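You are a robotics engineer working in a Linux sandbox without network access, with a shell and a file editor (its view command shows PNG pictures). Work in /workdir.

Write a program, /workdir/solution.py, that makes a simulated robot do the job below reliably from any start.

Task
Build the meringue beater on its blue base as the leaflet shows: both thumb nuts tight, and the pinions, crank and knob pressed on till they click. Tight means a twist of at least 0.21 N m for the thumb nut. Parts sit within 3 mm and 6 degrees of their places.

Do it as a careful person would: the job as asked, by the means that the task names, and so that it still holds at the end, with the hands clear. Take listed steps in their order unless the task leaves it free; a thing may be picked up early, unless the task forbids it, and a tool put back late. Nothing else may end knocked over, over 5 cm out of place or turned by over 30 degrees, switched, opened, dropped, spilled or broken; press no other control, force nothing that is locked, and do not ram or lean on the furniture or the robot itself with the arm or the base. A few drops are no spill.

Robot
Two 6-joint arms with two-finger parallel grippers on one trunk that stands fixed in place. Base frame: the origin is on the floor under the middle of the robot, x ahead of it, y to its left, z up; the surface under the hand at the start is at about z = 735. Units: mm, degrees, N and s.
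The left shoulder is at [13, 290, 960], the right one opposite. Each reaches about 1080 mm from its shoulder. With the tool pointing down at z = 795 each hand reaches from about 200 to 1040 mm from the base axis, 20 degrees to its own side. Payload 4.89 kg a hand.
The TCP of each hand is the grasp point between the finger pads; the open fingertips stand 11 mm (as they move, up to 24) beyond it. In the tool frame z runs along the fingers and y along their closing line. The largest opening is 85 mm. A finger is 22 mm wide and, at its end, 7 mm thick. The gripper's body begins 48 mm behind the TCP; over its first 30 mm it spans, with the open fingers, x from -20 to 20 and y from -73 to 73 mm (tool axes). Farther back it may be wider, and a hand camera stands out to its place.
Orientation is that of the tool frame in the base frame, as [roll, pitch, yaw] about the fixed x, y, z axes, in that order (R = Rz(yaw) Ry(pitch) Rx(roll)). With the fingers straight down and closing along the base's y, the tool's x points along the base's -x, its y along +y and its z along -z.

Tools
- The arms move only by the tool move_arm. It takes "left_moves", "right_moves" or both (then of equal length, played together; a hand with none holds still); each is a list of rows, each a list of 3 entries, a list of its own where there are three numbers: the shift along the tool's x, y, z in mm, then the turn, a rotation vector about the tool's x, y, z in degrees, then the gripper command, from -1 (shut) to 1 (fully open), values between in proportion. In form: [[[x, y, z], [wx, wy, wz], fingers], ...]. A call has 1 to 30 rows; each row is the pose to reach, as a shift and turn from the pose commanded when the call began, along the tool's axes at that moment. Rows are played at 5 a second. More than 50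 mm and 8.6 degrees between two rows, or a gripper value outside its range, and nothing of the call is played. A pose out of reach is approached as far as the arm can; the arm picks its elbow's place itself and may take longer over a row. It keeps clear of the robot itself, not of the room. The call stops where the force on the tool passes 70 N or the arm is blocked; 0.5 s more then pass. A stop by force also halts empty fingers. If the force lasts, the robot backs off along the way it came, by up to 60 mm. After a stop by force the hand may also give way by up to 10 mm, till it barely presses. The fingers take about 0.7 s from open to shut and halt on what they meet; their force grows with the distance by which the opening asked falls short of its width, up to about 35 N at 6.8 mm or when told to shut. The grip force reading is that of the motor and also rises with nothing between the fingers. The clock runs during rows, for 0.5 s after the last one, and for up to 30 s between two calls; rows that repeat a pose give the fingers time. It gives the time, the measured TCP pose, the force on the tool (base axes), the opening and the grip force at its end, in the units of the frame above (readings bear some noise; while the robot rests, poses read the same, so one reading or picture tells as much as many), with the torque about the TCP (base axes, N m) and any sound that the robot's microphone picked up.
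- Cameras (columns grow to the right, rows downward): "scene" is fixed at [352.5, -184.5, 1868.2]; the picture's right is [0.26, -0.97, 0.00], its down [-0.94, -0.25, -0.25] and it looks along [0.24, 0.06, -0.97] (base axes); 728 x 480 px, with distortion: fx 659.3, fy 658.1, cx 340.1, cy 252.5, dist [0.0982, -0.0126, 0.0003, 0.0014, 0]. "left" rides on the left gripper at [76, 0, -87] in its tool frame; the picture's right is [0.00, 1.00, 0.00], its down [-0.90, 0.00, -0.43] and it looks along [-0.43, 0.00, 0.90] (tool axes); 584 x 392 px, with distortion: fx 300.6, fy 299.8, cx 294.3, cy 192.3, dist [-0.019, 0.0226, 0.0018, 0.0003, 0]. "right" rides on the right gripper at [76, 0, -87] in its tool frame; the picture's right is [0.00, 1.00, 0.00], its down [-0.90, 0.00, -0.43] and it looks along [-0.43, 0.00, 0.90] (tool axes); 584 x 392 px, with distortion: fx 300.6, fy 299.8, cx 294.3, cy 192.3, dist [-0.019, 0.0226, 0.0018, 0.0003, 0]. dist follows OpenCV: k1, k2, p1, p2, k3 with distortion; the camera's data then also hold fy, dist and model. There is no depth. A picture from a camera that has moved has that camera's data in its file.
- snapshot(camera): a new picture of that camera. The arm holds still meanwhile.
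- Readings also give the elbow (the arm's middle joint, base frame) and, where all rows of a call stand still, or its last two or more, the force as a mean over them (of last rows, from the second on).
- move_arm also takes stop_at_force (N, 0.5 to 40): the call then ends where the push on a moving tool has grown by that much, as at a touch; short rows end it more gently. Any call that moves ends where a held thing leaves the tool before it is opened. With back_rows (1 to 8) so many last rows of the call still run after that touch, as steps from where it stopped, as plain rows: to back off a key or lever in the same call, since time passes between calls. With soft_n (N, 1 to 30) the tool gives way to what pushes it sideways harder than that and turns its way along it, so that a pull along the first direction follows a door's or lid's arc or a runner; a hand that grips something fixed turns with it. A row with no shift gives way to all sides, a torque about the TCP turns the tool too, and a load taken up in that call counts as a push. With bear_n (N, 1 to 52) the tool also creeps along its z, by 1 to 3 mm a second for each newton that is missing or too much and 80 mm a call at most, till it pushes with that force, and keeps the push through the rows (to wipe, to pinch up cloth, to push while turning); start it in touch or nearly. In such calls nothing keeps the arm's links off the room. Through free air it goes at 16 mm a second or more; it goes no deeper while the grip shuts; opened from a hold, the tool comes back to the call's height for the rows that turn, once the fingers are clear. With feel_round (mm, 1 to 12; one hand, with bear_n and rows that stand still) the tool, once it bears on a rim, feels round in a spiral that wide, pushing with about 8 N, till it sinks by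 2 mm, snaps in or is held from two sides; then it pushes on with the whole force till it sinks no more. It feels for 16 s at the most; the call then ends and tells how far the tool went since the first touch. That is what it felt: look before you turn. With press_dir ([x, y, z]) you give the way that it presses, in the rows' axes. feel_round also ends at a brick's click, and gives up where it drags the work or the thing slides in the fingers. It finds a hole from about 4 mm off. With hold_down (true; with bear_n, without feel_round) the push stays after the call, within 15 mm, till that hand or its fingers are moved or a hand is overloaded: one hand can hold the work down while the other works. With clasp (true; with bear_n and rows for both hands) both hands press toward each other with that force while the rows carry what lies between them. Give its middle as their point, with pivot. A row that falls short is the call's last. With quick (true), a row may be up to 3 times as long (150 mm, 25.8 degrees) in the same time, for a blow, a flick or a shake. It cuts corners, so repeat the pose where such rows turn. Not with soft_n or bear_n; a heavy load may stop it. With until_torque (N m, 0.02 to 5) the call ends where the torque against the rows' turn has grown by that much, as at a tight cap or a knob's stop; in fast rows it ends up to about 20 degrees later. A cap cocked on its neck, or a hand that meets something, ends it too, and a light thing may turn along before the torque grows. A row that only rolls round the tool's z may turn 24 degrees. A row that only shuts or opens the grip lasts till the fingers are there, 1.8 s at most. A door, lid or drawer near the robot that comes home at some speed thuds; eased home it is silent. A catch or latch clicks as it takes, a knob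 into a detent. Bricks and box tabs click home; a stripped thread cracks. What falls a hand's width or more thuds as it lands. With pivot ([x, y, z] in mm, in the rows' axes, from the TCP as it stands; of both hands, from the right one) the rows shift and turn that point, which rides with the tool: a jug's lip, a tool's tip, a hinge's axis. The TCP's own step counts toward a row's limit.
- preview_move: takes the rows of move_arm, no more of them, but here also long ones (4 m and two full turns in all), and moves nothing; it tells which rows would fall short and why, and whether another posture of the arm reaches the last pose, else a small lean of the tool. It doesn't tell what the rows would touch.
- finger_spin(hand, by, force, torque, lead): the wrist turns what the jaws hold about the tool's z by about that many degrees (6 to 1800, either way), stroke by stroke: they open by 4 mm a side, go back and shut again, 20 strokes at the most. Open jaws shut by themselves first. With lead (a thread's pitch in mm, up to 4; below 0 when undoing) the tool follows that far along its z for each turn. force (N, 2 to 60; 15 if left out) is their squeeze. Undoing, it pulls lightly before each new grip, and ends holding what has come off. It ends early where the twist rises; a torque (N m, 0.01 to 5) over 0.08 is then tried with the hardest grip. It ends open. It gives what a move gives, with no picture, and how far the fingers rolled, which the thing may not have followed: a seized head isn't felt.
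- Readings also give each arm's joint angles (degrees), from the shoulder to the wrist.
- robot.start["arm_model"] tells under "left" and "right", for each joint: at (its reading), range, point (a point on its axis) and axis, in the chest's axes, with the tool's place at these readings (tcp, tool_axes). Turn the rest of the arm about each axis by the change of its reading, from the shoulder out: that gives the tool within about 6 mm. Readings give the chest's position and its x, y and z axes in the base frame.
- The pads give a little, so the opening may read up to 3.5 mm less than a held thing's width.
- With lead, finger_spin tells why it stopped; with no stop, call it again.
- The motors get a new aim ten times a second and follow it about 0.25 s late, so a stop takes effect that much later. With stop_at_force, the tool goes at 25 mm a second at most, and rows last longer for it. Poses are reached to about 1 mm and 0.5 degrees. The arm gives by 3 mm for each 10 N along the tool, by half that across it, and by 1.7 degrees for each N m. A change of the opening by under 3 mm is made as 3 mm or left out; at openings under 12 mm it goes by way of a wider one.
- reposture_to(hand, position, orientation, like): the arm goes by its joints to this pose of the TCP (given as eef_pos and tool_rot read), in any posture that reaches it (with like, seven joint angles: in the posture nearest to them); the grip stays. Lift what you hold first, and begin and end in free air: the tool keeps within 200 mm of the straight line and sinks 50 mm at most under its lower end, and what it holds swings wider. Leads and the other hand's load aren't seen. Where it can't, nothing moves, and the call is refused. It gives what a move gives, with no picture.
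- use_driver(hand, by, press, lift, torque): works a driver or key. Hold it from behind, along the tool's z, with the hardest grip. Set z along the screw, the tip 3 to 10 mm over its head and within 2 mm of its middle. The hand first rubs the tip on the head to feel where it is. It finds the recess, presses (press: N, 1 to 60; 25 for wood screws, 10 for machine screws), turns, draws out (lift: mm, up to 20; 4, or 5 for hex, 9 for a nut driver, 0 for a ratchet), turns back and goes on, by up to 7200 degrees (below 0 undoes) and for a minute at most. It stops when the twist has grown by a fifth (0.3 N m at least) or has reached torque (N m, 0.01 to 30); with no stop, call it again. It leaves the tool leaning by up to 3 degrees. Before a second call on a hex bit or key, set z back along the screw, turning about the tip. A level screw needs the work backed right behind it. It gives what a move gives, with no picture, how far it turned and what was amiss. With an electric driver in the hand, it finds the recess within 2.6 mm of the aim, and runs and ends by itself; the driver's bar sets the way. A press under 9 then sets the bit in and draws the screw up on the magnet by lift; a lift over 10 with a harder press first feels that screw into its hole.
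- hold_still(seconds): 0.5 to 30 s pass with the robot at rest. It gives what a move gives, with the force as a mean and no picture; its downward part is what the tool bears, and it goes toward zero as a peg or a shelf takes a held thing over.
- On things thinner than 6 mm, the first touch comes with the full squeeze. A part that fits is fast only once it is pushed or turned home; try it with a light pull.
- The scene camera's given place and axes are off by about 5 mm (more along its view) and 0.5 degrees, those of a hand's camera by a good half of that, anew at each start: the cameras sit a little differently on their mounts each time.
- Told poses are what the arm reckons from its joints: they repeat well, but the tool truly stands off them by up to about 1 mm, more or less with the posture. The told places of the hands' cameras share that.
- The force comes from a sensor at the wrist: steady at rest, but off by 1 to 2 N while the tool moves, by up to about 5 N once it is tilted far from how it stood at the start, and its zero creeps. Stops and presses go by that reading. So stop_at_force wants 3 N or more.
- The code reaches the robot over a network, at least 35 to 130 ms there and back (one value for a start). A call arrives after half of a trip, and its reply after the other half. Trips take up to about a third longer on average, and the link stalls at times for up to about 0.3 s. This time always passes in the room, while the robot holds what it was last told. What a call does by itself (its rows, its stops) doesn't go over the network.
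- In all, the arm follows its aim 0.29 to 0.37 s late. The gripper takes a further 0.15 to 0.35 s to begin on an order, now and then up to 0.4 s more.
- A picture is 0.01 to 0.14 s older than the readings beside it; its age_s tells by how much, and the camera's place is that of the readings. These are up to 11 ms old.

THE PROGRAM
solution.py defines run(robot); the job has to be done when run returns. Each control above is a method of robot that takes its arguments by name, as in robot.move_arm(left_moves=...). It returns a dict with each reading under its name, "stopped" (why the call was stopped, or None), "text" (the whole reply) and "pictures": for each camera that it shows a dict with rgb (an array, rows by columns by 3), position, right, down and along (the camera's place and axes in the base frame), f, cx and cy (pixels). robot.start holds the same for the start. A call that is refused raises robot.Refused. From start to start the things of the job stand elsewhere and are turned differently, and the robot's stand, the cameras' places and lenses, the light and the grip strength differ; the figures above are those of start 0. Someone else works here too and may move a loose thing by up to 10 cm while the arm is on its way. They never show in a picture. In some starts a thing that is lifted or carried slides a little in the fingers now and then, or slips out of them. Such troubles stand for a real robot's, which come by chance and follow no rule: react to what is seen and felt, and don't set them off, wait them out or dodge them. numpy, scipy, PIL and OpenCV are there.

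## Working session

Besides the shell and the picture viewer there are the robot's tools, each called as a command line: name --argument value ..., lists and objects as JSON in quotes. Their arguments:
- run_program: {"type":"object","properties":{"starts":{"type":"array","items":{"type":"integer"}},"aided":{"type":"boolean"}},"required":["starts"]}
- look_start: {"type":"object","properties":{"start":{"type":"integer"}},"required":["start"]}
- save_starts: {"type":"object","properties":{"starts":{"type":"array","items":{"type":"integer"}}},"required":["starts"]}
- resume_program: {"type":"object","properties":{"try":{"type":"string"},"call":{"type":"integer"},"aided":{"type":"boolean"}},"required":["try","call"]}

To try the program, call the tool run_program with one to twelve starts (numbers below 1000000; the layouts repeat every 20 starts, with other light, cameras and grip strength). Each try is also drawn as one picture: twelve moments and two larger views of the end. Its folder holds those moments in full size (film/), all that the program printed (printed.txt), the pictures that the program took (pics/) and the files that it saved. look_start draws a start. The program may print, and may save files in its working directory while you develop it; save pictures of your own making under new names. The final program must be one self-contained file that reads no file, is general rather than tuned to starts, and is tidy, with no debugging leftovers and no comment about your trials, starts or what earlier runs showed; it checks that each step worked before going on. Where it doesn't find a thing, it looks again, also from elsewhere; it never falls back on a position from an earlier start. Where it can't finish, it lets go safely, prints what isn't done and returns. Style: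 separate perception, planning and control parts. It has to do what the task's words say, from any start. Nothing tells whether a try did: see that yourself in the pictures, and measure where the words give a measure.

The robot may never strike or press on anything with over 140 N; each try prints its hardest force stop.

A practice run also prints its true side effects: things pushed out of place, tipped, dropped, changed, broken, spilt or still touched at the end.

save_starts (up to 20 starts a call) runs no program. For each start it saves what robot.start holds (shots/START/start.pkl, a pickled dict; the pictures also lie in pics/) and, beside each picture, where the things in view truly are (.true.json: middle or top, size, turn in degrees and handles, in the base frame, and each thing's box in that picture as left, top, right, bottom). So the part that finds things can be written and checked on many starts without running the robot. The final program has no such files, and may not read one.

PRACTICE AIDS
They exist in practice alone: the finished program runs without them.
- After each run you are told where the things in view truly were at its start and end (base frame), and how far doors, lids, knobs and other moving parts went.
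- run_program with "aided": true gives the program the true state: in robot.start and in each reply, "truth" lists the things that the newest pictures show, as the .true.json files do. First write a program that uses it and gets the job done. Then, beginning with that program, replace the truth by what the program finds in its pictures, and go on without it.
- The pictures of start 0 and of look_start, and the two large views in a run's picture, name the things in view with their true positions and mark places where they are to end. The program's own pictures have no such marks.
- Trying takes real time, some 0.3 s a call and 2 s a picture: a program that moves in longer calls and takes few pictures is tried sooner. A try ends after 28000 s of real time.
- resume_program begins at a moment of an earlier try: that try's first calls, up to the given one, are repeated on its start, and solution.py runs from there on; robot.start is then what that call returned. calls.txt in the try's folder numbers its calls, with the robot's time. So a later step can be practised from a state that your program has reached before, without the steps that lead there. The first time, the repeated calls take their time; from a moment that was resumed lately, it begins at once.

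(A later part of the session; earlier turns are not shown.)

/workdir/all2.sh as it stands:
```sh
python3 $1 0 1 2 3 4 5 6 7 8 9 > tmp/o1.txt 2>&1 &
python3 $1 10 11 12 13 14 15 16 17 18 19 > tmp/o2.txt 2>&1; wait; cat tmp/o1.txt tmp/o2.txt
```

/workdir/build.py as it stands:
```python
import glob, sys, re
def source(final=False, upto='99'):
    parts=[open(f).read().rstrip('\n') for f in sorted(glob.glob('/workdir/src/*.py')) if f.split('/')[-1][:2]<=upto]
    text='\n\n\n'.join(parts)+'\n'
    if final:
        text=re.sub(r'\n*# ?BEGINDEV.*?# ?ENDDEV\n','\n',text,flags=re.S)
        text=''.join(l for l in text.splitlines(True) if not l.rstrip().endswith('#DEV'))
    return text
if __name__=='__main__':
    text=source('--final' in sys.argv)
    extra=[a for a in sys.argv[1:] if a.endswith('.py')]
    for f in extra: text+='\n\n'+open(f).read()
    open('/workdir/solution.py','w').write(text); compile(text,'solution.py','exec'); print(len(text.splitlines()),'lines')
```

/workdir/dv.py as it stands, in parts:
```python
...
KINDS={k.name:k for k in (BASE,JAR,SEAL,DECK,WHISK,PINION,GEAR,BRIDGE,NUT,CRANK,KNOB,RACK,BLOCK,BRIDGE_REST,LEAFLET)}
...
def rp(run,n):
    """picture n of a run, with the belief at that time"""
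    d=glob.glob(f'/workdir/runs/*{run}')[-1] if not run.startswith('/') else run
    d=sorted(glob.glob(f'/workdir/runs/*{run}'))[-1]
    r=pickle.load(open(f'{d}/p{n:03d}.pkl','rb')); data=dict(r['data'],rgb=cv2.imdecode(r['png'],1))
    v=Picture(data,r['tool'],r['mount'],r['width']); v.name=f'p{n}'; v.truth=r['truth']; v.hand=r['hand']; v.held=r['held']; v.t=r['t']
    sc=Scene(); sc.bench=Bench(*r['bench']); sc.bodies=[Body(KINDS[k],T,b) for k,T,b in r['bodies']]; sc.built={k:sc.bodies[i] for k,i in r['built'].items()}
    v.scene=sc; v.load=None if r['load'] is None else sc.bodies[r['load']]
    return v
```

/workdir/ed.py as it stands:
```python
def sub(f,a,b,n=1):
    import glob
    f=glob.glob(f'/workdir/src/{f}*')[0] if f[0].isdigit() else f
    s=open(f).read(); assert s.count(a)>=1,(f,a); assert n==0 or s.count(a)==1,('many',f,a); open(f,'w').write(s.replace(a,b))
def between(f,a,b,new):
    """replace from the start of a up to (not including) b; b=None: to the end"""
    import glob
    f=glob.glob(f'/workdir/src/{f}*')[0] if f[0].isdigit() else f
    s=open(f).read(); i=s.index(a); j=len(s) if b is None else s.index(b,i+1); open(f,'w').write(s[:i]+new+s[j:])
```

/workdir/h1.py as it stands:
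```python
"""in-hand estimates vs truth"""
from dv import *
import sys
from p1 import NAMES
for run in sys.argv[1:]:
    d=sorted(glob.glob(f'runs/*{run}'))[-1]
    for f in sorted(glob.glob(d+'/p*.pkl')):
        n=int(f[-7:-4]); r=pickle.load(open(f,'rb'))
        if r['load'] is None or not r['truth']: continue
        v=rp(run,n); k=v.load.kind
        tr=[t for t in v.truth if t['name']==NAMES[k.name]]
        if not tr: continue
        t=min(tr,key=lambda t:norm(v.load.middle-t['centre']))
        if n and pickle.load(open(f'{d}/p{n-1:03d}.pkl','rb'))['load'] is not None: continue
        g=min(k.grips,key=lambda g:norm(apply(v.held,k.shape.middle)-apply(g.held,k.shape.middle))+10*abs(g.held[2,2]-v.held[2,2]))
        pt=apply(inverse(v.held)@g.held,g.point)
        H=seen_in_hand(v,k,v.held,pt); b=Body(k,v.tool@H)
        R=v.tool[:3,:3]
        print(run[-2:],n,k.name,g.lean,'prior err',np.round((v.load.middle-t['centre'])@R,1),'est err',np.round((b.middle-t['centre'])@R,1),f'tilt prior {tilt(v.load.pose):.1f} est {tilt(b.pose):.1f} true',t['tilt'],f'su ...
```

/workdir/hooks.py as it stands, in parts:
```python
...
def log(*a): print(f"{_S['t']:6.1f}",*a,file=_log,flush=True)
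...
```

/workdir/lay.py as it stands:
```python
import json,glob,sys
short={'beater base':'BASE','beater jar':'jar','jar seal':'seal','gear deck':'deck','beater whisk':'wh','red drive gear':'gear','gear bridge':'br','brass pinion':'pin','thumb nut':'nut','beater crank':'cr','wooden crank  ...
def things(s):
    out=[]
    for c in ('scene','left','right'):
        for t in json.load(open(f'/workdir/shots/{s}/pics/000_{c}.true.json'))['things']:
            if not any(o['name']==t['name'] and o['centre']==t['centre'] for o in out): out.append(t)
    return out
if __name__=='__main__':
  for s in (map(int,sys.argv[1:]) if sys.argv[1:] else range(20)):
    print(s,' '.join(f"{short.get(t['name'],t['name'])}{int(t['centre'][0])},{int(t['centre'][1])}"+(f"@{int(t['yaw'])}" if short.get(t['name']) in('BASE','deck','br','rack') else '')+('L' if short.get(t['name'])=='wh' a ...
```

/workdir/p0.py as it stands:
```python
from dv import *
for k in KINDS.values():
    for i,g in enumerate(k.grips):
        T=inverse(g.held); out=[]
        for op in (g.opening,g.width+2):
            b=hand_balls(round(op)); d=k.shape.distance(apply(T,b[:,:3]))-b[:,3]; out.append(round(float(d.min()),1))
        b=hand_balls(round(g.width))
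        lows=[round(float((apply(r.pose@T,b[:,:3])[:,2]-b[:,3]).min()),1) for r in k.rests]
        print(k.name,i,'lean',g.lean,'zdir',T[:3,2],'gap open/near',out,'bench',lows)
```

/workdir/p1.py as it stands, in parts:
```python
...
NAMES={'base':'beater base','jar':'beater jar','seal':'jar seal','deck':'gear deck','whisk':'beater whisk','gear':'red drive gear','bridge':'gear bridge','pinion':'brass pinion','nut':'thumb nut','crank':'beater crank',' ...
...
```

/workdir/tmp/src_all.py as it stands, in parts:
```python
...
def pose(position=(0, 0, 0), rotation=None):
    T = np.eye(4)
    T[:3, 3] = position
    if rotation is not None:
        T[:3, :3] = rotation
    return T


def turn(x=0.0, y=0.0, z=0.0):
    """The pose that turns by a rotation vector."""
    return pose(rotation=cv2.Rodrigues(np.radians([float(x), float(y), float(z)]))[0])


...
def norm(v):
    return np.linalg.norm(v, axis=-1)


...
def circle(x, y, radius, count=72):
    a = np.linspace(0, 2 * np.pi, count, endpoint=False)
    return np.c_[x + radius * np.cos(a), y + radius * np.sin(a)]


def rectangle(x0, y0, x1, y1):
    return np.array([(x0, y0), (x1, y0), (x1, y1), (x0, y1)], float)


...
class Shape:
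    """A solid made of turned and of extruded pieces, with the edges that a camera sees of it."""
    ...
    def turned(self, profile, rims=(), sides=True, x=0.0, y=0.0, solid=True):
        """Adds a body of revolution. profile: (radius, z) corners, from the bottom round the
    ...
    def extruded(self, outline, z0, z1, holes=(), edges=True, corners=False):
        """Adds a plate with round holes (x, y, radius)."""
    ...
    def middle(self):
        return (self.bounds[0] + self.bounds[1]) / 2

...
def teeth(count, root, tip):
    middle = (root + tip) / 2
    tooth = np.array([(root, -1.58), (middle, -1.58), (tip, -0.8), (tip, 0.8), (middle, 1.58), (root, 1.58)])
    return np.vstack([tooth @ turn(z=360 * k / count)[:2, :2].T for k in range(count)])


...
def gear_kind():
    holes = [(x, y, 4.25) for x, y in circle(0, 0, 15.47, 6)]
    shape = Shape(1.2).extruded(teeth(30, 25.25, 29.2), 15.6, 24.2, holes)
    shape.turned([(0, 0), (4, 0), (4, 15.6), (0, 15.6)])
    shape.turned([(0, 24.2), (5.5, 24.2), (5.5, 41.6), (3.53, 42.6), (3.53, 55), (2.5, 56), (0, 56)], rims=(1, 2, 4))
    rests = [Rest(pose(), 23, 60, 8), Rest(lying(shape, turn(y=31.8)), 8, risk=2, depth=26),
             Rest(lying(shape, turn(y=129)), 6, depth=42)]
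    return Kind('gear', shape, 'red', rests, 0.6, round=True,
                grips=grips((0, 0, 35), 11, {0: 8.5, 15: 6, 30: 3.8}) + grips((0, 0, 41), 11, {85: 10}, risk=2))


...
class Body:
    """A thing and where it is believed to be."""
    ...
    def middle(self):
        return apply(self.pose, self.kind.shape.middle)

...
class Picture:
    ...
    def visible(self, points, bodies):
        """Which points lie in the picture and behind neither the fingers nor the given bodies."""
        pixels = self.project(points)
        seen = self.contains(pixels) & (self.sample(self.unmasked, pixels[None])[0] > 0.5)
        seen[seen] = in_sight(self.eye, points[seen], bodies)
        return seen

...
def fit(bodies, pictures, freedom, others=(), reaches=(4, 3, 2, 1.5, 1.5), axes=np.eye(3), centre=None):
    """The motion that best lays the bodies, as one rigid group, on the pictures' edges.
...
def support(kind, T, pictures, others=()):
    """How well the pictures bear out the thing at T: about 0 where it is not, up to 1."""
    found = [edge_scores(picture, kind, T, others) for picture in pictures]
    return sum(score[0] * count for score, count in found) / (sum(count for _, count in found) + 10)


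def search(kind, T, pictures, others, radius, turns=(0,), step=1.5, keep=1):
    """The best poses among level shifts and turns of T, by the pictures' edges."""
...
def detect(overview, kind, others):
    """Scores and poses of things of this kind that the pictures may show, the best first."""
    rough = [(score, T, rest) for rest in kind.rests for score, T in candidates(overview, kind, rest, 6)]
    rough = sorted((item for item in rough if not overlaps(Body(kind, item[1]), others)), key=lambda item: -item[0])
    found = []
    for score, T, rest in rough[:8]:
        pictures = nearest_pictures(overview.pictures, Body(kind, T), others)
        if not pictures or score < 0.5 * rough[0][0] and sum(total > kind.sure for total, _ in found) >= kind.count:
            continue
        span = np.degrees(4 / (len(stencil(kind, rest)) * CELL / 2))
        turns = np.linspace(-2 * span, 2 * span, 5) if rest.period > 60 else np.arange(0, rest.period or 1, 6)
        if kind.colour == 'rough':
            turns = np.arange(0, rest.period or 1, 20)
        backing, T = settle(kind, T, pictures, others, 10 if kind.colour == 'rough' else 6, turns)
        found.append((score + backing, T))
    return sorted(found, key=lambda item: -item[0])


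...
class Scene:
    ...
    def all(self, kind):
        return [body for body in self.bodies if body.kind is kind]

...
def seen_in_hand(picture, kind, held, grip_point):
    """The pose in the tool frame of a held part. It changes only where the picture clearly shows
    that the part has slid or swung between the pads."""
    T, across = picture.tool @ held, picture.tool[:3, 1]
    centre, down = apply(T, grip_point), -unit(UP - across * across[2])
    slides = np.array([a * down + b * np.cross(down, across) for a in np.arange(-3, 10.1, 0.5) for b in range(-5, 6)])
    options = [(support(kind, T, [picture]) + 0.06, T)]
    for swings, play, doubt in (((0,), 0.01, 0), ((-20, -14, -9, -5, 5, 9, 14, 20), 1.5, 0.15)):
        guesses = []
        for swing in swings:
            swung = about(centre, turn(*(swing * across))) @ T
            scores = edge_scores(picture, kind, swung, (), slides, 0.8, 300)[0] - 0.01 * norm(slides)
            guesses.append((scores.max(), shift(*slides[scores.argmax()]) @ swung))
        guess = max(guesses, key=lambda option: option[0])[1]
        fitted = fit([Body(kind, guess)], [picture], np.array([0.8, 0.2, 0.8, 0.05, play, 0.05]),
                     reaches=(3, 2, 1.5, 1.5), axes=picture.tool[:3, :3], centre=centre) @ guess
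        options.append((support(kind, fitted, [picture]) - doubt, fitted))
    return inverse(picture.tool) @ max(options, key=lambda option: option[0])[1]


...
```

View /workdir/tmp/a.png

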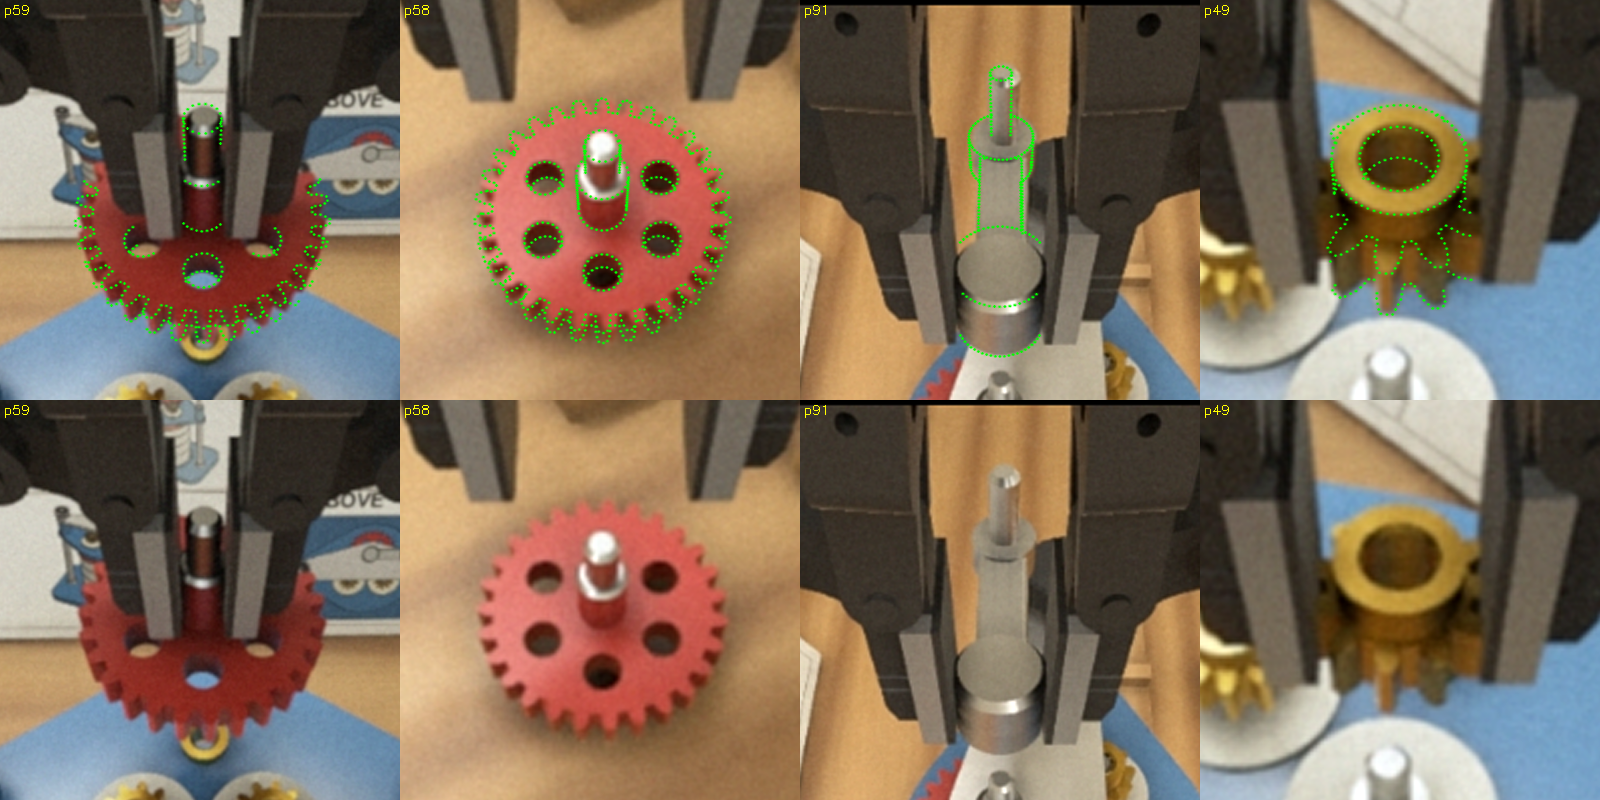

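```bash
cd /workdir; cat > h2.py <<'E'
"""refit dims by maximising support over logged close pictures"""
from dv import *
import sys
from p1 import NAMES
def gear(d):
    holes=[(x,y,d['hr']) for x,y in circle(0,0,d['hc'],6)]
    mid=d['root']+d['m']*(d['tip']-d['root'])
    tooth=np.array([(d['root'],-d['wr']),(mid,-d['wm']),(d['tip'],-d['wt']),(d['tip'],d['wt']),(mid,d['wm']),(d['root'],d['wr'])])
    s=Shape(1.2).extruded(np.vstack([tooth@turn(z=12*k+d['ph'])[:2,:2].T for k in range(30)]),d['z0'],d['z1'],holes)
    s.turned([(0,0),(4,0),(4,d['z0']),(0,d['z0'])])
    s.turned([(0,d['z1']),(d['r1'],d['z1']),(d['r1'],d['h1']),(d['r2'],d['h1']+1),(d['r2'],d['h2']),(2.5,d['h2']+1),(0,d['h2']+1)],rims=(1,2,4))
    return s
def crank(d):
    s=Shape(1.0).turned([(4.4,0),(d['r'],0),(d['r'],d['h']),(d['rt'],20),(0,20)],rims=(0,1,2))
    s.extruded(rectangle(8.7,-d['w'],48-4.5,d['w']),d['a0'],d['a1'])
    s.turned([(0,d['b0']),(d['rb'],d['b0']),(d['rb'],d['b1']),(d['rp'],d['b1']),(d['rp'],d['hp']),(0,d['hp'])],rims=(1,2,4),x=48)
    return s
name=sys.argv[1]
make,D={'gear':(gear,dict(tip=29.2,root=25.25,wr=1.58,wm=1.5,wt=.8,m=.5,ph=0,z0=15.6,z1=24.2,hr=4.25,hc=15.47,r1=5.5,h1=41.6,r2=3.53,h2=55)),
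 'crank':(crank,dict(r=10,h=19,rt=8.6,w=5.1,a0=0,a1=7.8,b0=0,rb=8,b1=9,rp=2.4,hp=26))}[name]
K=KINDS[name]; S=[]
for run in ('014_start0','014_start3','013_start3','013_start0'):
    d=sorted(glob.glob(f'runs/*{run}'))[-1]
    for f in sorted(glob.glob(d+'/p*.pkl')):
        v=rp(run,int(f[-7:-4]))
        for b in v.scene.all(K):
            if norm(b.middle-v.eye)<200 and v.visible(b.middle[None],[])[0] or b is v.load:
                S.append([v,b.pose,[o for o in v.scene.bodies if o is not b],b.pose[2,3]<750 and b is not v.load])
def score(d,refit=False):
    k=replace(K,shape=make(d)); t=[]
    for s in S:
        v,T,o,bench=s
        if refit:
            if name=='gear': T=search(k,T,[v],o,1.5,np.arange(-6,6,1.5),step=.75)[0]
            T=s[1]=fit([Body(k,T)],[v],np.array([1,1,.02 if bench else 1,.02,.02,2]),o)@T
        t.append(support(k,T,[v],o))
    return np.array(t)
t=score(D,True); S=[s for s,x in zip(S,t) if x>.15]; print(len(S),t)
for step in (.5,.5,.25,.25):
    best=score(D,True).mean()
    for key in D:
        for sg in (1,-1):
            for _ in range(3):
                d=dict(D); d[key]+=sg*step*(.3 if key=='m' else .5 if key in('wr','wm','wt') else 1); x=score(d).mean()
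                if x>best+1e-4: best,D=x,d
                else: break
    print(round(best,3),{k:round(v,2) for k,v in D.items()},flush=True)
E
(timeout 550 python3 h2.py gear > tmp/o1.txt 2>&1 &  timeout 550 python3 h2.py crank > tmp/o2.txt 2>&1; wait); cat tmp/o1.txt tmp/o2.txt
```

```text
21 [0.32 0.31 0.3  0.21 0.17 0.3  0.07 0.17 0.26 0.19 0.12 0.07 0.   0.12 0.05 0.31 0.46 0.33 0.33 0.31 0.17 0.22 0.32 0.2  0.22 0.28 0.32 0.15 0.13 0.03 0.04]
0.307 {'tip': 28.7, 'root': 25.25, 'wr': 1.58, 'wm': 1.5, 'wt': 0.8, 'm': 0.5, 'ph': 0.5, 'z0': 15.1, 'z1': 24.2, 'hr': 4.75, 'hc': 15.47, 'r1': 5.5, 'h1': 41.1, 'r2': 3.53, 'h2': 54.5}
0.306 {'tip': 28.7, 'root': 25.25, 'wr': 1.58, 'wm': 1.5, 'wt': 0.8, 'm': 0.5, 'ph': 0.5, 'z0': 15.1, 'z1': 24.2, 'hr': 4.75, 'hc': 15.47, 'r1': 6.5, 'h1': 41.1, 'r2': 3.53, 'h2': 54.5}
0.309 {'tip': 28.7, 'root': 25.25, 'wr': 1.58, 'wm': 1.5, 'wt': 0.8, 'm': 0.5, 'ph': 0.75, 'z0': 14.85, 'z1': 24.2, 'hr': 4.75, 'hc': 15.47, 'r1': 6.5, 'h1': 41.1, 'r2': 3.53, 'h2': 54.25}
0.307 {'tip': 28.7, 'root': 25.25, 'wr': 1.58, 'wm': 1.5, 'wt': 0.8, 'm': 0.5, 'ph': 1.0, 'z0': 14.85, 'z1': 24.2, 'hr': 4.75, 'hc': 15.72, 'r1': 6.5, 'h1': 41.1, 'r2': 3.53, 'h2': 54.25}
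29 [0.53 0.56 0.62 0.52 0.28 0.24 0.56 0.42 0.37 0.52 0.64 0.65 0.52 0.45 0.57 0.42 0.54 0.55 0.51 0.64 0.64 0.62 0.37 0.34 0.45 0.63 0.65 0.49 0.49]
0.537 {'r': 9.5, 'h': 18.0, 'rt': 9.1, 'w': 5.6, 'a0': 1.0, 'a1': 7.8, 'b0': -0.5, 'rb': 8, 'b1': 9, 'rp': 2.9, 'hp': 25.5}
0.55 {'r': 9.5, 'h': 16.5, 'rt': 8.1, 'w': 5.6, 'a0': 0.5, 'a1': 7.8, 'b0': -0.5, 'rb': 8, 'b1': 9, 'rp': 3.4, 'hp': 25.5}
0.559 {'r': 9.5, 'h': 16.5, 'rt': 8.1, 'w': 5.6, 'a0': 0.5, 'a1': 7.8, 'b0': -0.5, 'rb': 7.75, 'b1': 9, 'rp': 3.4, 'hp': 25.25}
0.562 {'r': 9.5, 'h': 16.5, 'rt': 8.1, 'w': 5.6, 'a0': 0.5, 'a1': 7.8, 'b0': -0.5, 'rb': 7.75, 'b1': 9, 'rp': 3.4, 'hp': 25.25}
```

```bash
cd /workdir; python3 - <<'E'
from ed import *
sub('20',"teeth(30, 25.25, 29.2), 15.6, 24.2","teeth(30, 25.25, 28.9), 15.4, 24.2")
sub('20',"[(0, 0), (4, 0), (4, 15.6), (0, 15.6)]","[(0, 0), (4, 0), (4, 15.4), (0, 15.4)]")
sub('20',"holes = [(x, y, 4.25)","holes = [(x, y, 4.5)")
sub('37',"support(kind, T, [picture]) + 0.06","support(kind, T, [picture]) + 0.08")
sub('35',"np.arange(0, rest.period or 1, 6)","np.arange(0, rest.period or 1, 4)")
E
python3 p0.py 2>&1 | tail -12; sh all2.sh p1.py
```

```text
knob 1 lean 20 zdir [ 0.34  0.   -0.94] gap open/near [7.9, 0.5] bench [-1.6, 11.8]
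knob 2 lean 20 zdir [-0.34  0.   -0.94] gap open/near [7.9, 0.5] bench [-83.1, 11.8]
knob 3 lean 40 zdir [ 0.64  0.   -0.77] gap open/near [8.2, 1.0] bench [1.7, 13.4]
knob 4 lean 40 zdir [-0.64  0.   -0.77] gap open/near [8.2, 1.0] bench [-149.6, 13.4]
knob 5 lean 55 zdir [ 0.82  0.   -0.57] gap open/near [7.9, 1.1] bench [1.7, -5.8]
knob 6 lean 55 zdir [-0.82  0.   -0.57] gap open/near [7.9, 1.1] bench [-191.7, 11.3]
knob 7 lean 68 zdir [ 0.93  0.   -0.37] gap open/near [7.8, 0.5] bench [1.8, -38.7]
knob 8 lean 68 zdir [-0.93  0.   -0.37] gap open/near [7.8, 0.5] bench [-219.1, -1.9]
knob 9 lean 82 zdir [ 0.99  0.   -0.14] gap open/near [7.3, 0.1] bench [2.3, -71.3]
knob 10 lean 82 zdir [-0.99  0.   -0.14] gap open/near [7.3, 0.1] bench [-237.9, -32.5]
knob 11 lean 105 zdir [0.97 0.   0.26] gap open/near [8.0, 1.0] bench [1.6, -115.5]
knob 12 lean 105 zdir [-0.97  0.    0.26] gap open/near [8.0, 1.0] bench [-248.1, -80.8]
0 46s  whisk>bench:L30c23 whisk:L30c11 whisk>bench:L87c22 whisk:L30c11 crank>bench:L70c18 knob>bench:L82c20 knob:L40c10
1 41s  whisk>bench:L87c22 whisk:L30c11 crank>bench:R0c28 crank>bench:R70c18 knob>bench:L82c20 knob:R40c10
2 33s  whisk:L15c6 whisk:L15c8 crank>bench:R0c29 crank>bench:R70c19 knob:L40c11
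3 24s  crank>bench:R70c19 knob:R40c10
4 24s  crank>bench:L70c25 knob:L40c11
5 32s  whisk>bench:L107c24 whisk:L30c11 pinion:R15c9 crank>bench:R70c18 knob:R40c11
6 41s  crank>bench:R0c28 crank>bench:R70c18 knob:L40c11
7 33s  crank>bench:R0c29 crank>bench:R70c18 knob:L40c10
8 34s  EARLY knob 68c27 whisk>bench:L42c23 whisk:L30c11 crank>bench:R70c19 knob:R40c10
9 22s  whisk:R15c7 crank>bench:R70c20 knob:L40c11
10 42s  pinion:R15c8 crank>bench:R0c28 crank>bench:L70c18 knob>bench:R82c20 knob:L40c10
11 31s  tow[-27.05  -7.25] (82.0, 0, 42) seal:L15c12 whisk:L15c8 whisk:R30c12 pinion:R30c14 crank>bench:R70c20 knob:L55c13
12 24s  pinion:R15c11 crank>bench:R70c19
13 23s  tow[-42.5  -11.39] (82.0, 0, 42) whisk>bench:L87c26 whisk:L30c11 pinion:L15c8 gear:R15c6 knob:L40c11
14 45s  whisk>bench:L87c21 whisk:L30c11 crank>bench:R70c19 knob>bench:L105c23 knob:L40c11
15 41s  EARLY knob 55c20 whisk>bench:L42c23 whisk:L30c12 pinion:L15c9 crank>bench:R70c19
16 21s  whisk>bench:L42c23 whisk:L30c11 nut:L15c15 knob:R40c11
17 46s  whisk>bench:L42c23 whisk:L30c11 crank>bench:R22c30 crank>bench:R70c18 knob>bench:L82c21 knob:R40c10
18 26s  tow[-17.39  -4.66] (82.0, 0, 42) whisk:L15c6 whisk:L15c7 crank>bench:R22c31 crank>bench:R70c19 knob:R40c11
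19 38s  crank>bench:R0c28 crank>bench:R70c18 knob:R55c19
```

```bash
cd /workdir; python3 build.py hooks.py; cat > lg.sh <<'E'
#!/bin/sh
# lg.sh RUN : short view of the logs of a run
for d in runs/$1*; do echo "== $d"; grep -E "TROUBLE|ANEW|OFF|thud|crack|FIND|Error|Traceback|TOW|feel_round|in hand|seated (seal|deck)|hooked|END|front|stroke" $d/log.txt | grep -v STOP | cut -c1-${2:-130}; done
E
chmod +x lg.sh
```

```text
2272 lines
```

run_program --starts '[8,11,13,1]' --aided true

```text
start 8: the program ran to its end; ended at 2228 s after 678 calls; force stops 0; side effects: none; picture: runs/016_start8/film.png
truly, at the start (base frame, mm): beater base middle [820.0, -95.0, 829.0], turned -92.0 degrees; beater jar middle [546.0, 107.0, 791.0], turned 22.0 degrees; jar seal middle [873.0, 111.0, 741.0], turned -91.0 degrees; gear deck middle [890.0, -335.0, 752.0], turned -90.0 degrees; beater whisk middle [877.0, 112.0, 805.0], turned 58.0 degrees; beater whisk middle [769.0, 57.0, 805.0], turned 30.0 degrees; red drive gear middle [613.0, -120.0, 763.0], turned -94.0 degrees; gear bridge middle [778.0, -359.0, 754.0], turned -87.0 degrees; brass pinion middle [741.0, 127.0, 743.0], turned -106.0 degrees; brass pinion middle [928.0, -198.0, 743.0], turned -66.0 degrees; thumb nut middle [622.0, 8.0, 743.0], turned -78.0 degrees; thumb nut middle [695.0, -353.0, 743.0], turned -87.0 degrees; beater crank middle [550.0, -404.0, 744.0], turned 9.0 degrees; wooden crank knob middle [928.0, -47.0, 746.0], turned 8.0 degrees; bridge rest middle [773.0, -359.0, 743.0], turned -87.0 degrees; gear block middle [687.0, -275.0, 744.0], turned -90.0 degrees
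truly, at the end (base frame, mm): beater base middle [821.0, -95.0, 829.0], turned -92.0 degrees; beater jar middle [820.0, -95.0, 806.0], turned 7.0 degrees; jar seal middle [820.0, -95.0, 861.0], turned 59.0 degrees; gear deck middle [821.0, -95.0, 884.0], turned -92.0 degrees; beater whisk middle [809.0, -116.0, 829.0], turned 84.0 degrees; beater whisk middle [810.0, -74.0, 829.0], turned 54.0 degrees; red drive gear middle [841.0, -96.0, 897.0], turned -107.0 degrees; gear bridge middle [833.0, -95.0, 904.0], turned -92.0 degrees; brass pinion middle [810.0, -74.0, 891.0], turned -95.0 degrees; brass pinion middle [809.0, -116.0, 891.0], turned -46.0 degrees; thumb nut middle [823.0, -13.0, 915.0], turned -141.0 degrees; thumb nut middle [818.0, -177.0, 915.0], turned -11.0 degrees; beater crank middle [840.0, -119.0, 924.0], turned -92.0 degrees; wooden crank knob middle [928.0, -47.0, 746.0], turned 8.0 degrees
Trouble: the fingers missed the nut.
Trouble: the knob cannot be found or taken.
Trouble: the knob cannot be found or taken.
Trouble: the knob cannot be found or taken.
Trouble: the knob cannot be found or taken.
Trouble: the knob cannot be found or taken.
Trouble: the knob cannot be found or taken.
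Trouble: the knob cannot be found or taken.
Trouble: the knob cannot be found or taken.
Trouble: the knob cannot be found or taken.
Trouble: the knob cannot be found or taken.
Gave up: the knob cannot be found or taken.
Not done: knob.
sim 2228s cpu 268s pics 229

start 11: the program ran to its end; ended at 1259 s after 530 calls; force stops 0; side effects: none; picture: runs/016_start11/film.png
truly, at the start (base frame, mm): beater base middle [878.0, -99.0, 829.0], turned -87.0 degrees; beater jar middle [635.0, -132.0, 791.0], turned -174.0 degrees; jar seal middle [942.0, 101.0, 741.0], turned -171.0 degrees; gear deck middle [942.0, -329.0, 752.0], turned -97.0 degrees; beater whisk middle [787.0, 216.0, 753.0], turned 112.0 degrees; beater whisk middle [798.0, 286.0, 805.0], turned -138.0 degrees; red drive gear middle [637.0, -1.0, 763.0], turned -57.0 degrees; gear bridge middle [831.0, -340.0, 754.0], turned -90.0 degrees; brass pinion middle [639.0, 148.0, 743.0], turned 159.0 degrees; brass pinion middle [993.0, -144.0, 743.0], turned -116.0 degrees; thumb nut middle [763.0, 92.0, 743.0], turned -98.0 degrees; thumb nut middle [690.0, 87.0, 743.0], turned 24.0 degrees; beater crank middle [724.0, -364.0, 744.0], turned -45.0 degrees; wooden crank knob middle [843.0, 61.0, 746.0], turned -91.0 degrees; gear block middle [737.0, -275.0, 744.0], turned -90.0 degrees; bridge rest middle [825.0, -340.0, 743.0], turned -90.0 degrees
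truly, at the end (base frame, mm): beater base middle [842.0, -107.0, 829.0], turned -83.0 degrees; beater jar middle [843.0, -108.0, 806.0], turned -160.0 degrees; jar seal middle [841.0, -108.0, 864.0], turned -175.0 degrees; gear deck middle [842.0, -107.0, 889.0], turned -83.0 degrees; beater whisk middle [787.0, 216.0, 753.0], turned 112.0 degrees; beater whisk middle [831.0, -88.0, 833.0], turned -159.0 degrees; red drive gear middle [637.0, -1.0, 763.0], turned -57.0 degrees; gear bridge middle [831.0, -340.0, 754.0], turned -90.0 degrees; brass pinion middle [639.0, 148.0, 743.0], turned 159.0 degrees; brass pinion middle [993.0, -144.0, 743.0], turned -116.0 degrees; thumb nut middle [763.0, 92.0, 743.0], turned -98.0 degrees; thumb nut middle [690.0, 87.0, 743.0], turned 24.0 degrees; beater crank middle [724.0, -364.0, 744.0], turned -45.0 degrees; wooden crank knob middle [841.0, 61.0, 746.0], turned -139.0 degrees
Trouble: the seal does not sit in its place.
Trouble: the seal does not sit in its place.
Trouble: the deck does not go in.
Trouble: the deck does not go in.
Trouble: the deck does not go in.
Trouble: the deck does not go in.
Trouble: the beater is not where it was.
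Trouble: no camera gets a view of the whisk.
Trouble: no camera gets a view of the whisk.
Trouble: no camera gets a view of the whisk.
Trouble: no camera gets a view of the whisk.
Trouble: no camera gets a view of the whisk.
Trouble: no camera gets a view of the whisk.
Trouble: no camera gets a view of the whisk.
Trouble: no camera gets a view of the whisk.
Trouble: no camera gets a view of the whisk.
Gave up: no camera gets a view of the whisk.
Not done: left whisk, right whisk, left pinion, right pinion, drive gear, bridge, left thumb nut, right thumb nut, crank, knob.
sim 1259s cpu 70s pics 122

start 13: the program ran to its end; ended at 695 s after 321 calls; force stops 0; side effects: none; picture: runs/016_start13/film.png
truly, at the start (base frame, mm): beater base middle [844.0, -87.0, 829.0], turned 174.0 degrees; beater jar middle [716.0, 113.0, 791.0], turned 116.0 degrees; jar seal middle [895.0, 135.0, 741.0], turned -87.0 degrees; gear deck middle [890.0, -285.0, 752.0], turned -90.0 degrees; beater whisk middle [612.0, 213.0, 805.0], turned 105.0 degrees; beater whisk middle [881.0, 88.0, 752.0], turned -24.0 degrees; red drive gear middle [746.0, -486.0, 763.0], turned 152.0 degrees; gear bridge middle [770.0, -297.0, 754.0], turned -82.0 degrees; brass pinion middle [909.0, 44.0, 743.0], turned 84.0 degrees; brass pinion middle [639.0, -89.0, 743.0], turned -144.0 degrees; thumb nut middle [663.0, -28.0, 743.0], turned -23.0 degrees; thumb nut middle [652.0, -301.0, 743.0], turned 151.0 degrees; beater crank middle [533.0, -125.0, 744.0], turned -104.0 degrees; wooden crank knob middle [714.0, 340.0, 746.0], turned -16.0 degrees; bridge rest middle [765.0, -297.0, 743.0], turned -82.0 degrees; gear block middle [687.0, -225.0, 744.0], turned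 -90.0 degrees
truly, at the end (base frame, mm): beater base middle [806.0, -92.0, 829.0], turned 179.0 degrees; beater jar middle [806.0, -93.0, 806.0], turned 131.0 degrees; gear deck middle [805.0, -92.0, 884.0], turned 178.0 degrees; beater whisk middle [826.0, -81.0, 829.0], turned 100.0 degrees; beater whisk middle [785.0, -79.0, 829.0], turned 59.0 degrees; red drive gear middle [746.0, -486.0, 763.0], turned 152.0 degrees; gear bridge middle [770.0, -297.0, 754.0], turned -82.0 degrees; brass pinion middle [909.0, 44.0, 743.0], turned 84.0 degrees; brass pinion middle [826.0, -81.0, 892.0], turned -176.0 degrees; thumb nut middle [663.0, -28.0, 743.0], turned -23.0 degrees; thumb nut middle [652.0, -301.0, 743.0], turned 151.0 degrees; beater crank middle [533.0, -125.0, 744.0], turned -104.0 degrees; wooden crank knob middle [714.0, 340.0, 746.0], turned -16.0 degrees
Trouble: the beater is not where it was.
                                     ~~~~~~~~~~^^^^^^^^^^^^^^^^^^^^^^^^^
  File "solution.py", line 914, in candidates
    plane, _ = overview.plane(kind.colour, rest.level)
               ~~~~~~~~~~~~~~^^^^^^^^^^^^^^^^^^^^^^^^^
  File "solution.py", line 848, in plane
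    pixels, worth = (cv2.resize(grid.astype(np.float32), None, fx=4, fy=4)
    ^^^^^^^^^^^^^
  File "solution.py", line 848, in <genexpr>
    pixels, worth = (cv2.resize(grid.astype(np.float32), None, fx=4, fy=4)
                     ~~~~~~~~~~^^^^^^^^^^^^^^^^^^^^^^^^^^^^^^^^^^^^^^^^^^^
cv2.error: OpenCV(4.12.0) /io/opencv/modules/imgproc/src/resize.cpp:4208: error: (-215:Assertion failed) !ssize.empty() in function 'resize'


sim 695s cpu 70s pics 79

start 1: the program ran to its end; ended at 742 s after 338 calls; force stops 0; side effects: none; picture: runs/016_start1/film.png
truly, at the start (base frame, mm): beater base middle [760.0, -109.0, 829.0], turned -90.0 degrees; beater jar middle [588.0, 114.0, 791.0], turned 51.0 degrees; jar seal middle [673.0, 345.0, 741.0], turned 0.0 degrees; gear deck middle [845.0, -336.0, 752.0], turned -87.0 degrees; beater whisk middle [901.0, 261.0, 805.0], turned 164.0 degrees; beater whisk middle [721.0, 367.0, 753.0], turned -66.0 degrees; red drive gear middle [556.0, -163.0, 763.0], turned -175.0 degrees; gear bridge middle [731.0, -340.0, 754.0], turned -90.0 degrees; brass pinion middle [655.0, -335.0, 743.0], turned 164.0 degrees; brass pinion middle [548.0, -66.0, 743.0], turned -99.0 degrees; thumb nut middle [872.0, -55.0, 743.0], turned 76.0 degrees; thumb nut middle [561.0, -284.0, 743.0], turned 29.0 degrees; beater crank middle [487.0, -275.0, 744.0], turned -76.0 degrees; wooden crank knob middle [840.0, 58.0, 746.0], turned 135.0 degrees; gear block middle [637.0, -275.0, 744.0], turned -90.0 degrees; bridge rest middle [725.0, -340.0, 743.0], turned -90.0 degrees
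truly, at the end (base frame, mm): beater base middle [760.0, -109.0, 829.0], turned -90.0 degrees; beater jar middle [760.0, -110.0, 806.0], turned 23.0 degrees; jar seal middle [760.0, -110.0, 861.0], turned -13.0 degrees; gear deck middle [760.0, -109.0, 884.0], turned -90.0 degrees; beater whisk middle [749.0, -88.0, 829.0], turned 135.0 degrees; beater whisk middle [748.0, -130.0, 829.0], turned -90.0 degrees; red drive gear middle [647.0, -213.0, 760.0], turned -173.0 degrees; gear bridge middle [731.0, -340.0, 754.0], turned -90.0 degrees; brass pinion middle [748.0, -130.0, 891.0], turned -85.0 degrees; brass pinion middle [748.0, -88.0, 891.0], turned -150.0 degrees; thumb nut middle [872.0, -55.0, 743.0], turned 76.0 degrees; thumb nut middle [561.0, -284.0, 743.0], turned 29.0 degrees; beater crank middle [487.0, -275.0, 744.0], turned -76.0 degrees; wooden crank knob middle [840.0, 58.0, 746.0], turned 135.0 degrees
Trouble: the right hand has no free way.
Trouble: the gear has moved.
Trouble: the gear has moved.
Trouble: the right hand has no free way.
Trouble: the gear has moved.
Trouble: the gear has moved.
Trouble: the gear has moved.
Trouble: the gear has moved.
Trouble: the gear has moved.
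Trouble: the gear has moved.
Gave up: the gear has moved.
Not done: drive gear, bridge, left thumb nut, right thumb nut, crank, knob.
sim 742s cpu 93s pics 93
```

```bash
cd /workdir
echo 11; sed -n '/CARRY seal/,/CARRY whisk/p' runs/016_start11/log.txt | grep -v "detect\|refit" | cut -c1-150 | head -64
```

```text
11
 248.8 CARRY seal L lean 0 cost 11 from [940.8 100.6] to seat
 277.2   took seal lean 0 l [896.2 117.3 761.1] w8.8 F[ 0.2 -0.2  0.6] load [941.7 100.8  -0.6] h-5.5 t0.1
 284.8    p31 in hand [ 1.8  0.  -3. ] [ 0. -0. -0.] sup 0.74
 284.8    p31 track True [ 851.7 -104.5   -0.6] h-87.9 t0.1 host [-0.6  0.6 16.1] h105.1 t0.4
 289.1    p32 track True [ 851.8 -104.3   -0.6] h-88.1 t0.0 host [-0.4  0.6 16. ] h105.1 t0.8
 296.6    touch short 4.0 l [807.2 -78.4 885.9] w8.8 F[ 0.  -0.4  2.1] load [ 848.5 -102.1  125.6] h-13.1 t2.2
 296.6    hooked l [807.2 -78.4 885.9] w8.8 F[ 0.  -0.4  2.1] load [ 848.5 -102.1  125.6] h-13.1 t2.2
 297.9    touch short 11.5 l [806.3 -78.  886. ] w8.8 F[ 0.2 -0.1  1.3] load [ 847.8 -101.8  126.1] h-13.1 t1.7
 299.8    bear 10 {} l [806.1 -77.9 885.9] w8.8 F[-0.7  0.8  9.4] load [ 848.  -101.8  126.6] h-13.1 t0.9 
 316.7    bear 10 {'feel_round': 3} l [806.6 -82.6 884.1] w8.8 F[ 0.6 -2.   7.5] load [ 849.3 -105.   124.8] h-11.1 t0.9 chest axes: [[1.0, 0.0, 0.000
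 319.5    p33 track True [ 852.  -104.1   -0.7] h-88.1 t0.1 host [-0.8  1.3 16. ] h105.1 t0.8
 326.8    touch short 8.9 l [806.7 -76.6 890.4] w8.8 F[-0.3 -2.8  0.9] load [ 847.9 -100.8  130.2] h-13.5 t2.1
 326.8    hooked l [806.7 -76.6 890.4] w8.8 F[-0.3 -2.8  0.9] load [ 847.9 -100.8  130.2] h-13.5 t2.1
 328.1    touch short 16.0 l [806.8 -77.4 890.5] w8.8 F[ 0.2 -1.3  0.5] load [ 848.2 -101.2  130.4] h-13.2 t1.9
 330.0    bear 10 {} l [806.2 -76.6 890.3] w8.8 F[ 0.2 -1.1  9.2] load [ 847.8 -100.6  130.8] h-13.2 t1.2 
 347.1    bear 10 {'feel_round': 3} l [805.  -74.6 885.9] w8.8 F[0.4 2.1 8.6] load [846.8 -98.5 126.6] h-13.6 t1.3 chest axes: [[1.0, 0.0, 0.0003], [0
 350.0    p34 track True [ 851.7 -104.1   -0.8] h-88.0 t0.1 host [ 0.8  0.8 16. ] h105.1 t0.8
 357.9    touch short 4.2 l [807.2 -79.6 886. ] w8.8 F[ 1.  -0.1  0.7] load [ 848.9 -103.5  126.4] h-13.2 t1.3
 357.9    hooked l [807.2 -79.6 886. ] w8.8 F[ 1.  -0.1  0.7] load [ 848.9 -103.5  126.4] h-13.2 t1.3
 359.2    touch short 11.2 l [807.6 -79.8 885.9] w8.8 F[0.8 0.  0.7] load [ 849.5 -103.7  126.7] h-13.2 t0.8
 361.1    bear 10 {} l [807.5 -79.8 885.8] w8.8 F[-1.2  1.3  9.4] load [ 849.5 -103.8  126.9] h-13.2 t0.5 
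 364.4    STOP stopped in row 6 (left hand): it sank and bears again, or is held from two sides; the commanded pose is now the measured one 
 364.4    bear 10 {'feel_round': 3} l [808.  -81.1 880.2] w8.8 F[ 0.4 -0.2  1.6] load [ 850.  -105.2  121.4] h-13.2 t0.4 stopped in row 6 (left hand):
 364.4   let go l [808.  -81.1 880.2] w8.8 F[ 0.4 -0.2  1.6] load [ 850.  -105.2  121.4] h-13.2 t0.4
 369.5   p35 seated seal True [-0.4 -0.4  2.4] tilt 2.3 yaw 74.9 sup 0.72 col 0.53 | true z 865 tilt 5
 377.9    p37 track True [ 851.6 -104.3   -1.1] h-88.1 t0.0 
 377.9   p37 seated seal True [ 0.1 -0.2  4.3] tilt 4.9 yaw 74.4 sup 0.85 col 0.56 | true z 865 tilt 5
 377.9 ANEW seal
 383.2    OFF [2.5 1.6 2.5] [ 307.5  448.4 1077.5] 20 time: 383.2|left_eef_pos: [307.5, 448.4, 1077.5]|left_tool_rot: [-179.8, 0.4, -179.7]|left_ft_fo
 392.0    p38 track True [ 852.  -104.7   -0.3] h-88.0 t0.1 host [ 1.   0.4 16.1] h105.1 t1.1
 398.7   took seal lean 0 r [804.2 -93.7 885.8] w8.3 F[ 0.   0.2 -0.4] load [ 851.5 -105.2  124. ] h-13.6 t4.9
 400.3    p39 in hand [-0.8 -0.3  3.2] [0. 0. 0.] sup 0.74
 400.3    p39 track True [ 851.9 -104.    -0.3] h-88.1 t0.0 host [ 1.4 -1.1 16.1] h105.1 t1.0
 410.2    hooked r [803.4 -94.1 894.4] w8.3 F[1.  2.8 3.4] load [ 847.6 -104.4  124.3] h-13.6 t1.4
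 411.8    touch short 6.8 r [803.7 -94.4 892.4] w8.3 F[0.9 2.5 0.3] load [ 848.6 -104.7  123.2] h-13.4 t0.2
 413.7    bear 10 {} r [802.9 -93.6 892.1] w8.3 F[0.7 2.6 9.6] load [ 847.9 -104.2  123.2] h-13.6 t0.1 
 423.2    STOP stopped in row 6 (right hand): it sank and bears again, or is held from two sides; the commanded pose is now the measured one 
 423.2    bear 10 {'feel_round': 3} r [803.3 -95.2 886.6] w8.3 F[-0.1  0.5  0.3] load [ 849.  -104.2  118.2] h-12.1 t0.9 stopped in row 6 (right hand)
 423.2   let go r [803.3 -95.2 886.6] w8.3 F[-0.1  0.5  0.3] load [ 849.  -104.2  118.2] h-12.1 t0.9
 428.4   p40 seated seal True [0.8 0.1 1.7] tilt 2.3 yaw 76.2 sup 0.72 col 0.58 | true z 864 tilt 4
 436.8    p42 track True [ 851.6 -104.2   -0.9] h-88.0 t0.0 
 436.8   p42 seated seal True [1.2 0.6 4.1] tilt 4.3 yaw 76.7 sup 0.87 col 0.59 | true z 864 tilt 4
 436.8 TROUBLE the seal does not sit in its place
 436.8 recover
 436.8   p43 seated seal False [1.2 0.6 4.1] tilt 4.3 yaw 76.7 sup 0.00 col 0.00 | true z 864 tilt 4
 452.7    p45 track True [ 851.5 -104.3   -1. ] h-88.1 t0.0 
 452.7   p45 seated seal True [1.1 0.7 3.8] tilt 4.1 yaw 76.8 sup 0.85 col 0.57 | true z 864 tilt 4
 452.7 ANEW seal
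 458.1    OFF [-2.4 -1.4 -1.6] [ 312.4  451.4 1081.6] 20 time: 458.1|left_eef_pos: [312.4, 451.4, 1081.6]|left_tool_rot: [179.7, -0.1, 179.7]|left_ft_
 468.4    p46 track True [ 851.6 -104.    -0.4] h-88.1 t0.0 host [ 1.8  0.4 16.3] h105.1 t1.2
 475.1   took seal lean 0 r [801.7 -95.1 886. ] w8.3 F[0.7 0.3 0.9] load [ 849.7 -104.8  123.4] h-11.3 t4.2
 476.6    p47 in hand [ 0.  -0.3  4. ] [-0.  0.  0.] sup 0.77
 476.6    p47 track True [ 852.  -104.1   -0.3] h-88.1 t0.0 host [ 3.3  1.1 16.3] h105.1 t1.3
 480.1    touch short 5.4 r [811.9 -99.7 907.4] w8.0 F[ 0.2  0.3 -3.7] load [ 853.8 -108.8  133.4] h-11.4 t5.7
 486.9    hooked r [805.1 -97.7 894.7] w8.3 F[0.2 2.7 3.9] load [ 849.9 -106.7  124. ] h-11.0 t1.4
 488.4    touch short 6.7 r [805.5 -97.7 892.9] w8.3 F[ 1.3  0.3 -2.5] load [ 850.7 -107.   122.9] h-11.3 t0.6
 490.3    bear 10 {} r [805.2 -97.  893.1] w8.3 F[2.  1.4 5.9] load [ 850.5 -106.8  123.3] h-11.7 t0.3 
 493.7    STOP stopped in row 6 (right hand): it sank and bears again, or is held from two sides; the commanded pose is now the measured one 
 493.7    bear 10 {'feel_round': 3} r [803.5 -95.2 886.7] w8.3 F[ 0.7  0.4 -1.9] load [ 849.1 -105.2  117.3] h-11.4 t0.6 stopped in row 6 (right hand)
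 493.7   let go r [803.5 -95.2 886.7] w8.3 F[ 0.7  0.4 -1.9] load [ 849.1 -105.2  117.3] h-11.4 t0.6
 498.8   p48 seated seal True [-1.7  2.6 -1.4] tilt 3.5 yaw 76.8 sup 0.64 col 0.49 | true z 864 tilt 4
 508.4    p50 track True [ 851.5 -104.2   -0.8] h-88.1 t0.1 
 508.4   p50 seated seal True [-0.7  2.7  1.8] tilt 2.4 yaw 77.2 sup 0.80 col 0.63 | true z 864 tilt 4
 508.4 TROUBLE the seal does not sit in its place
```

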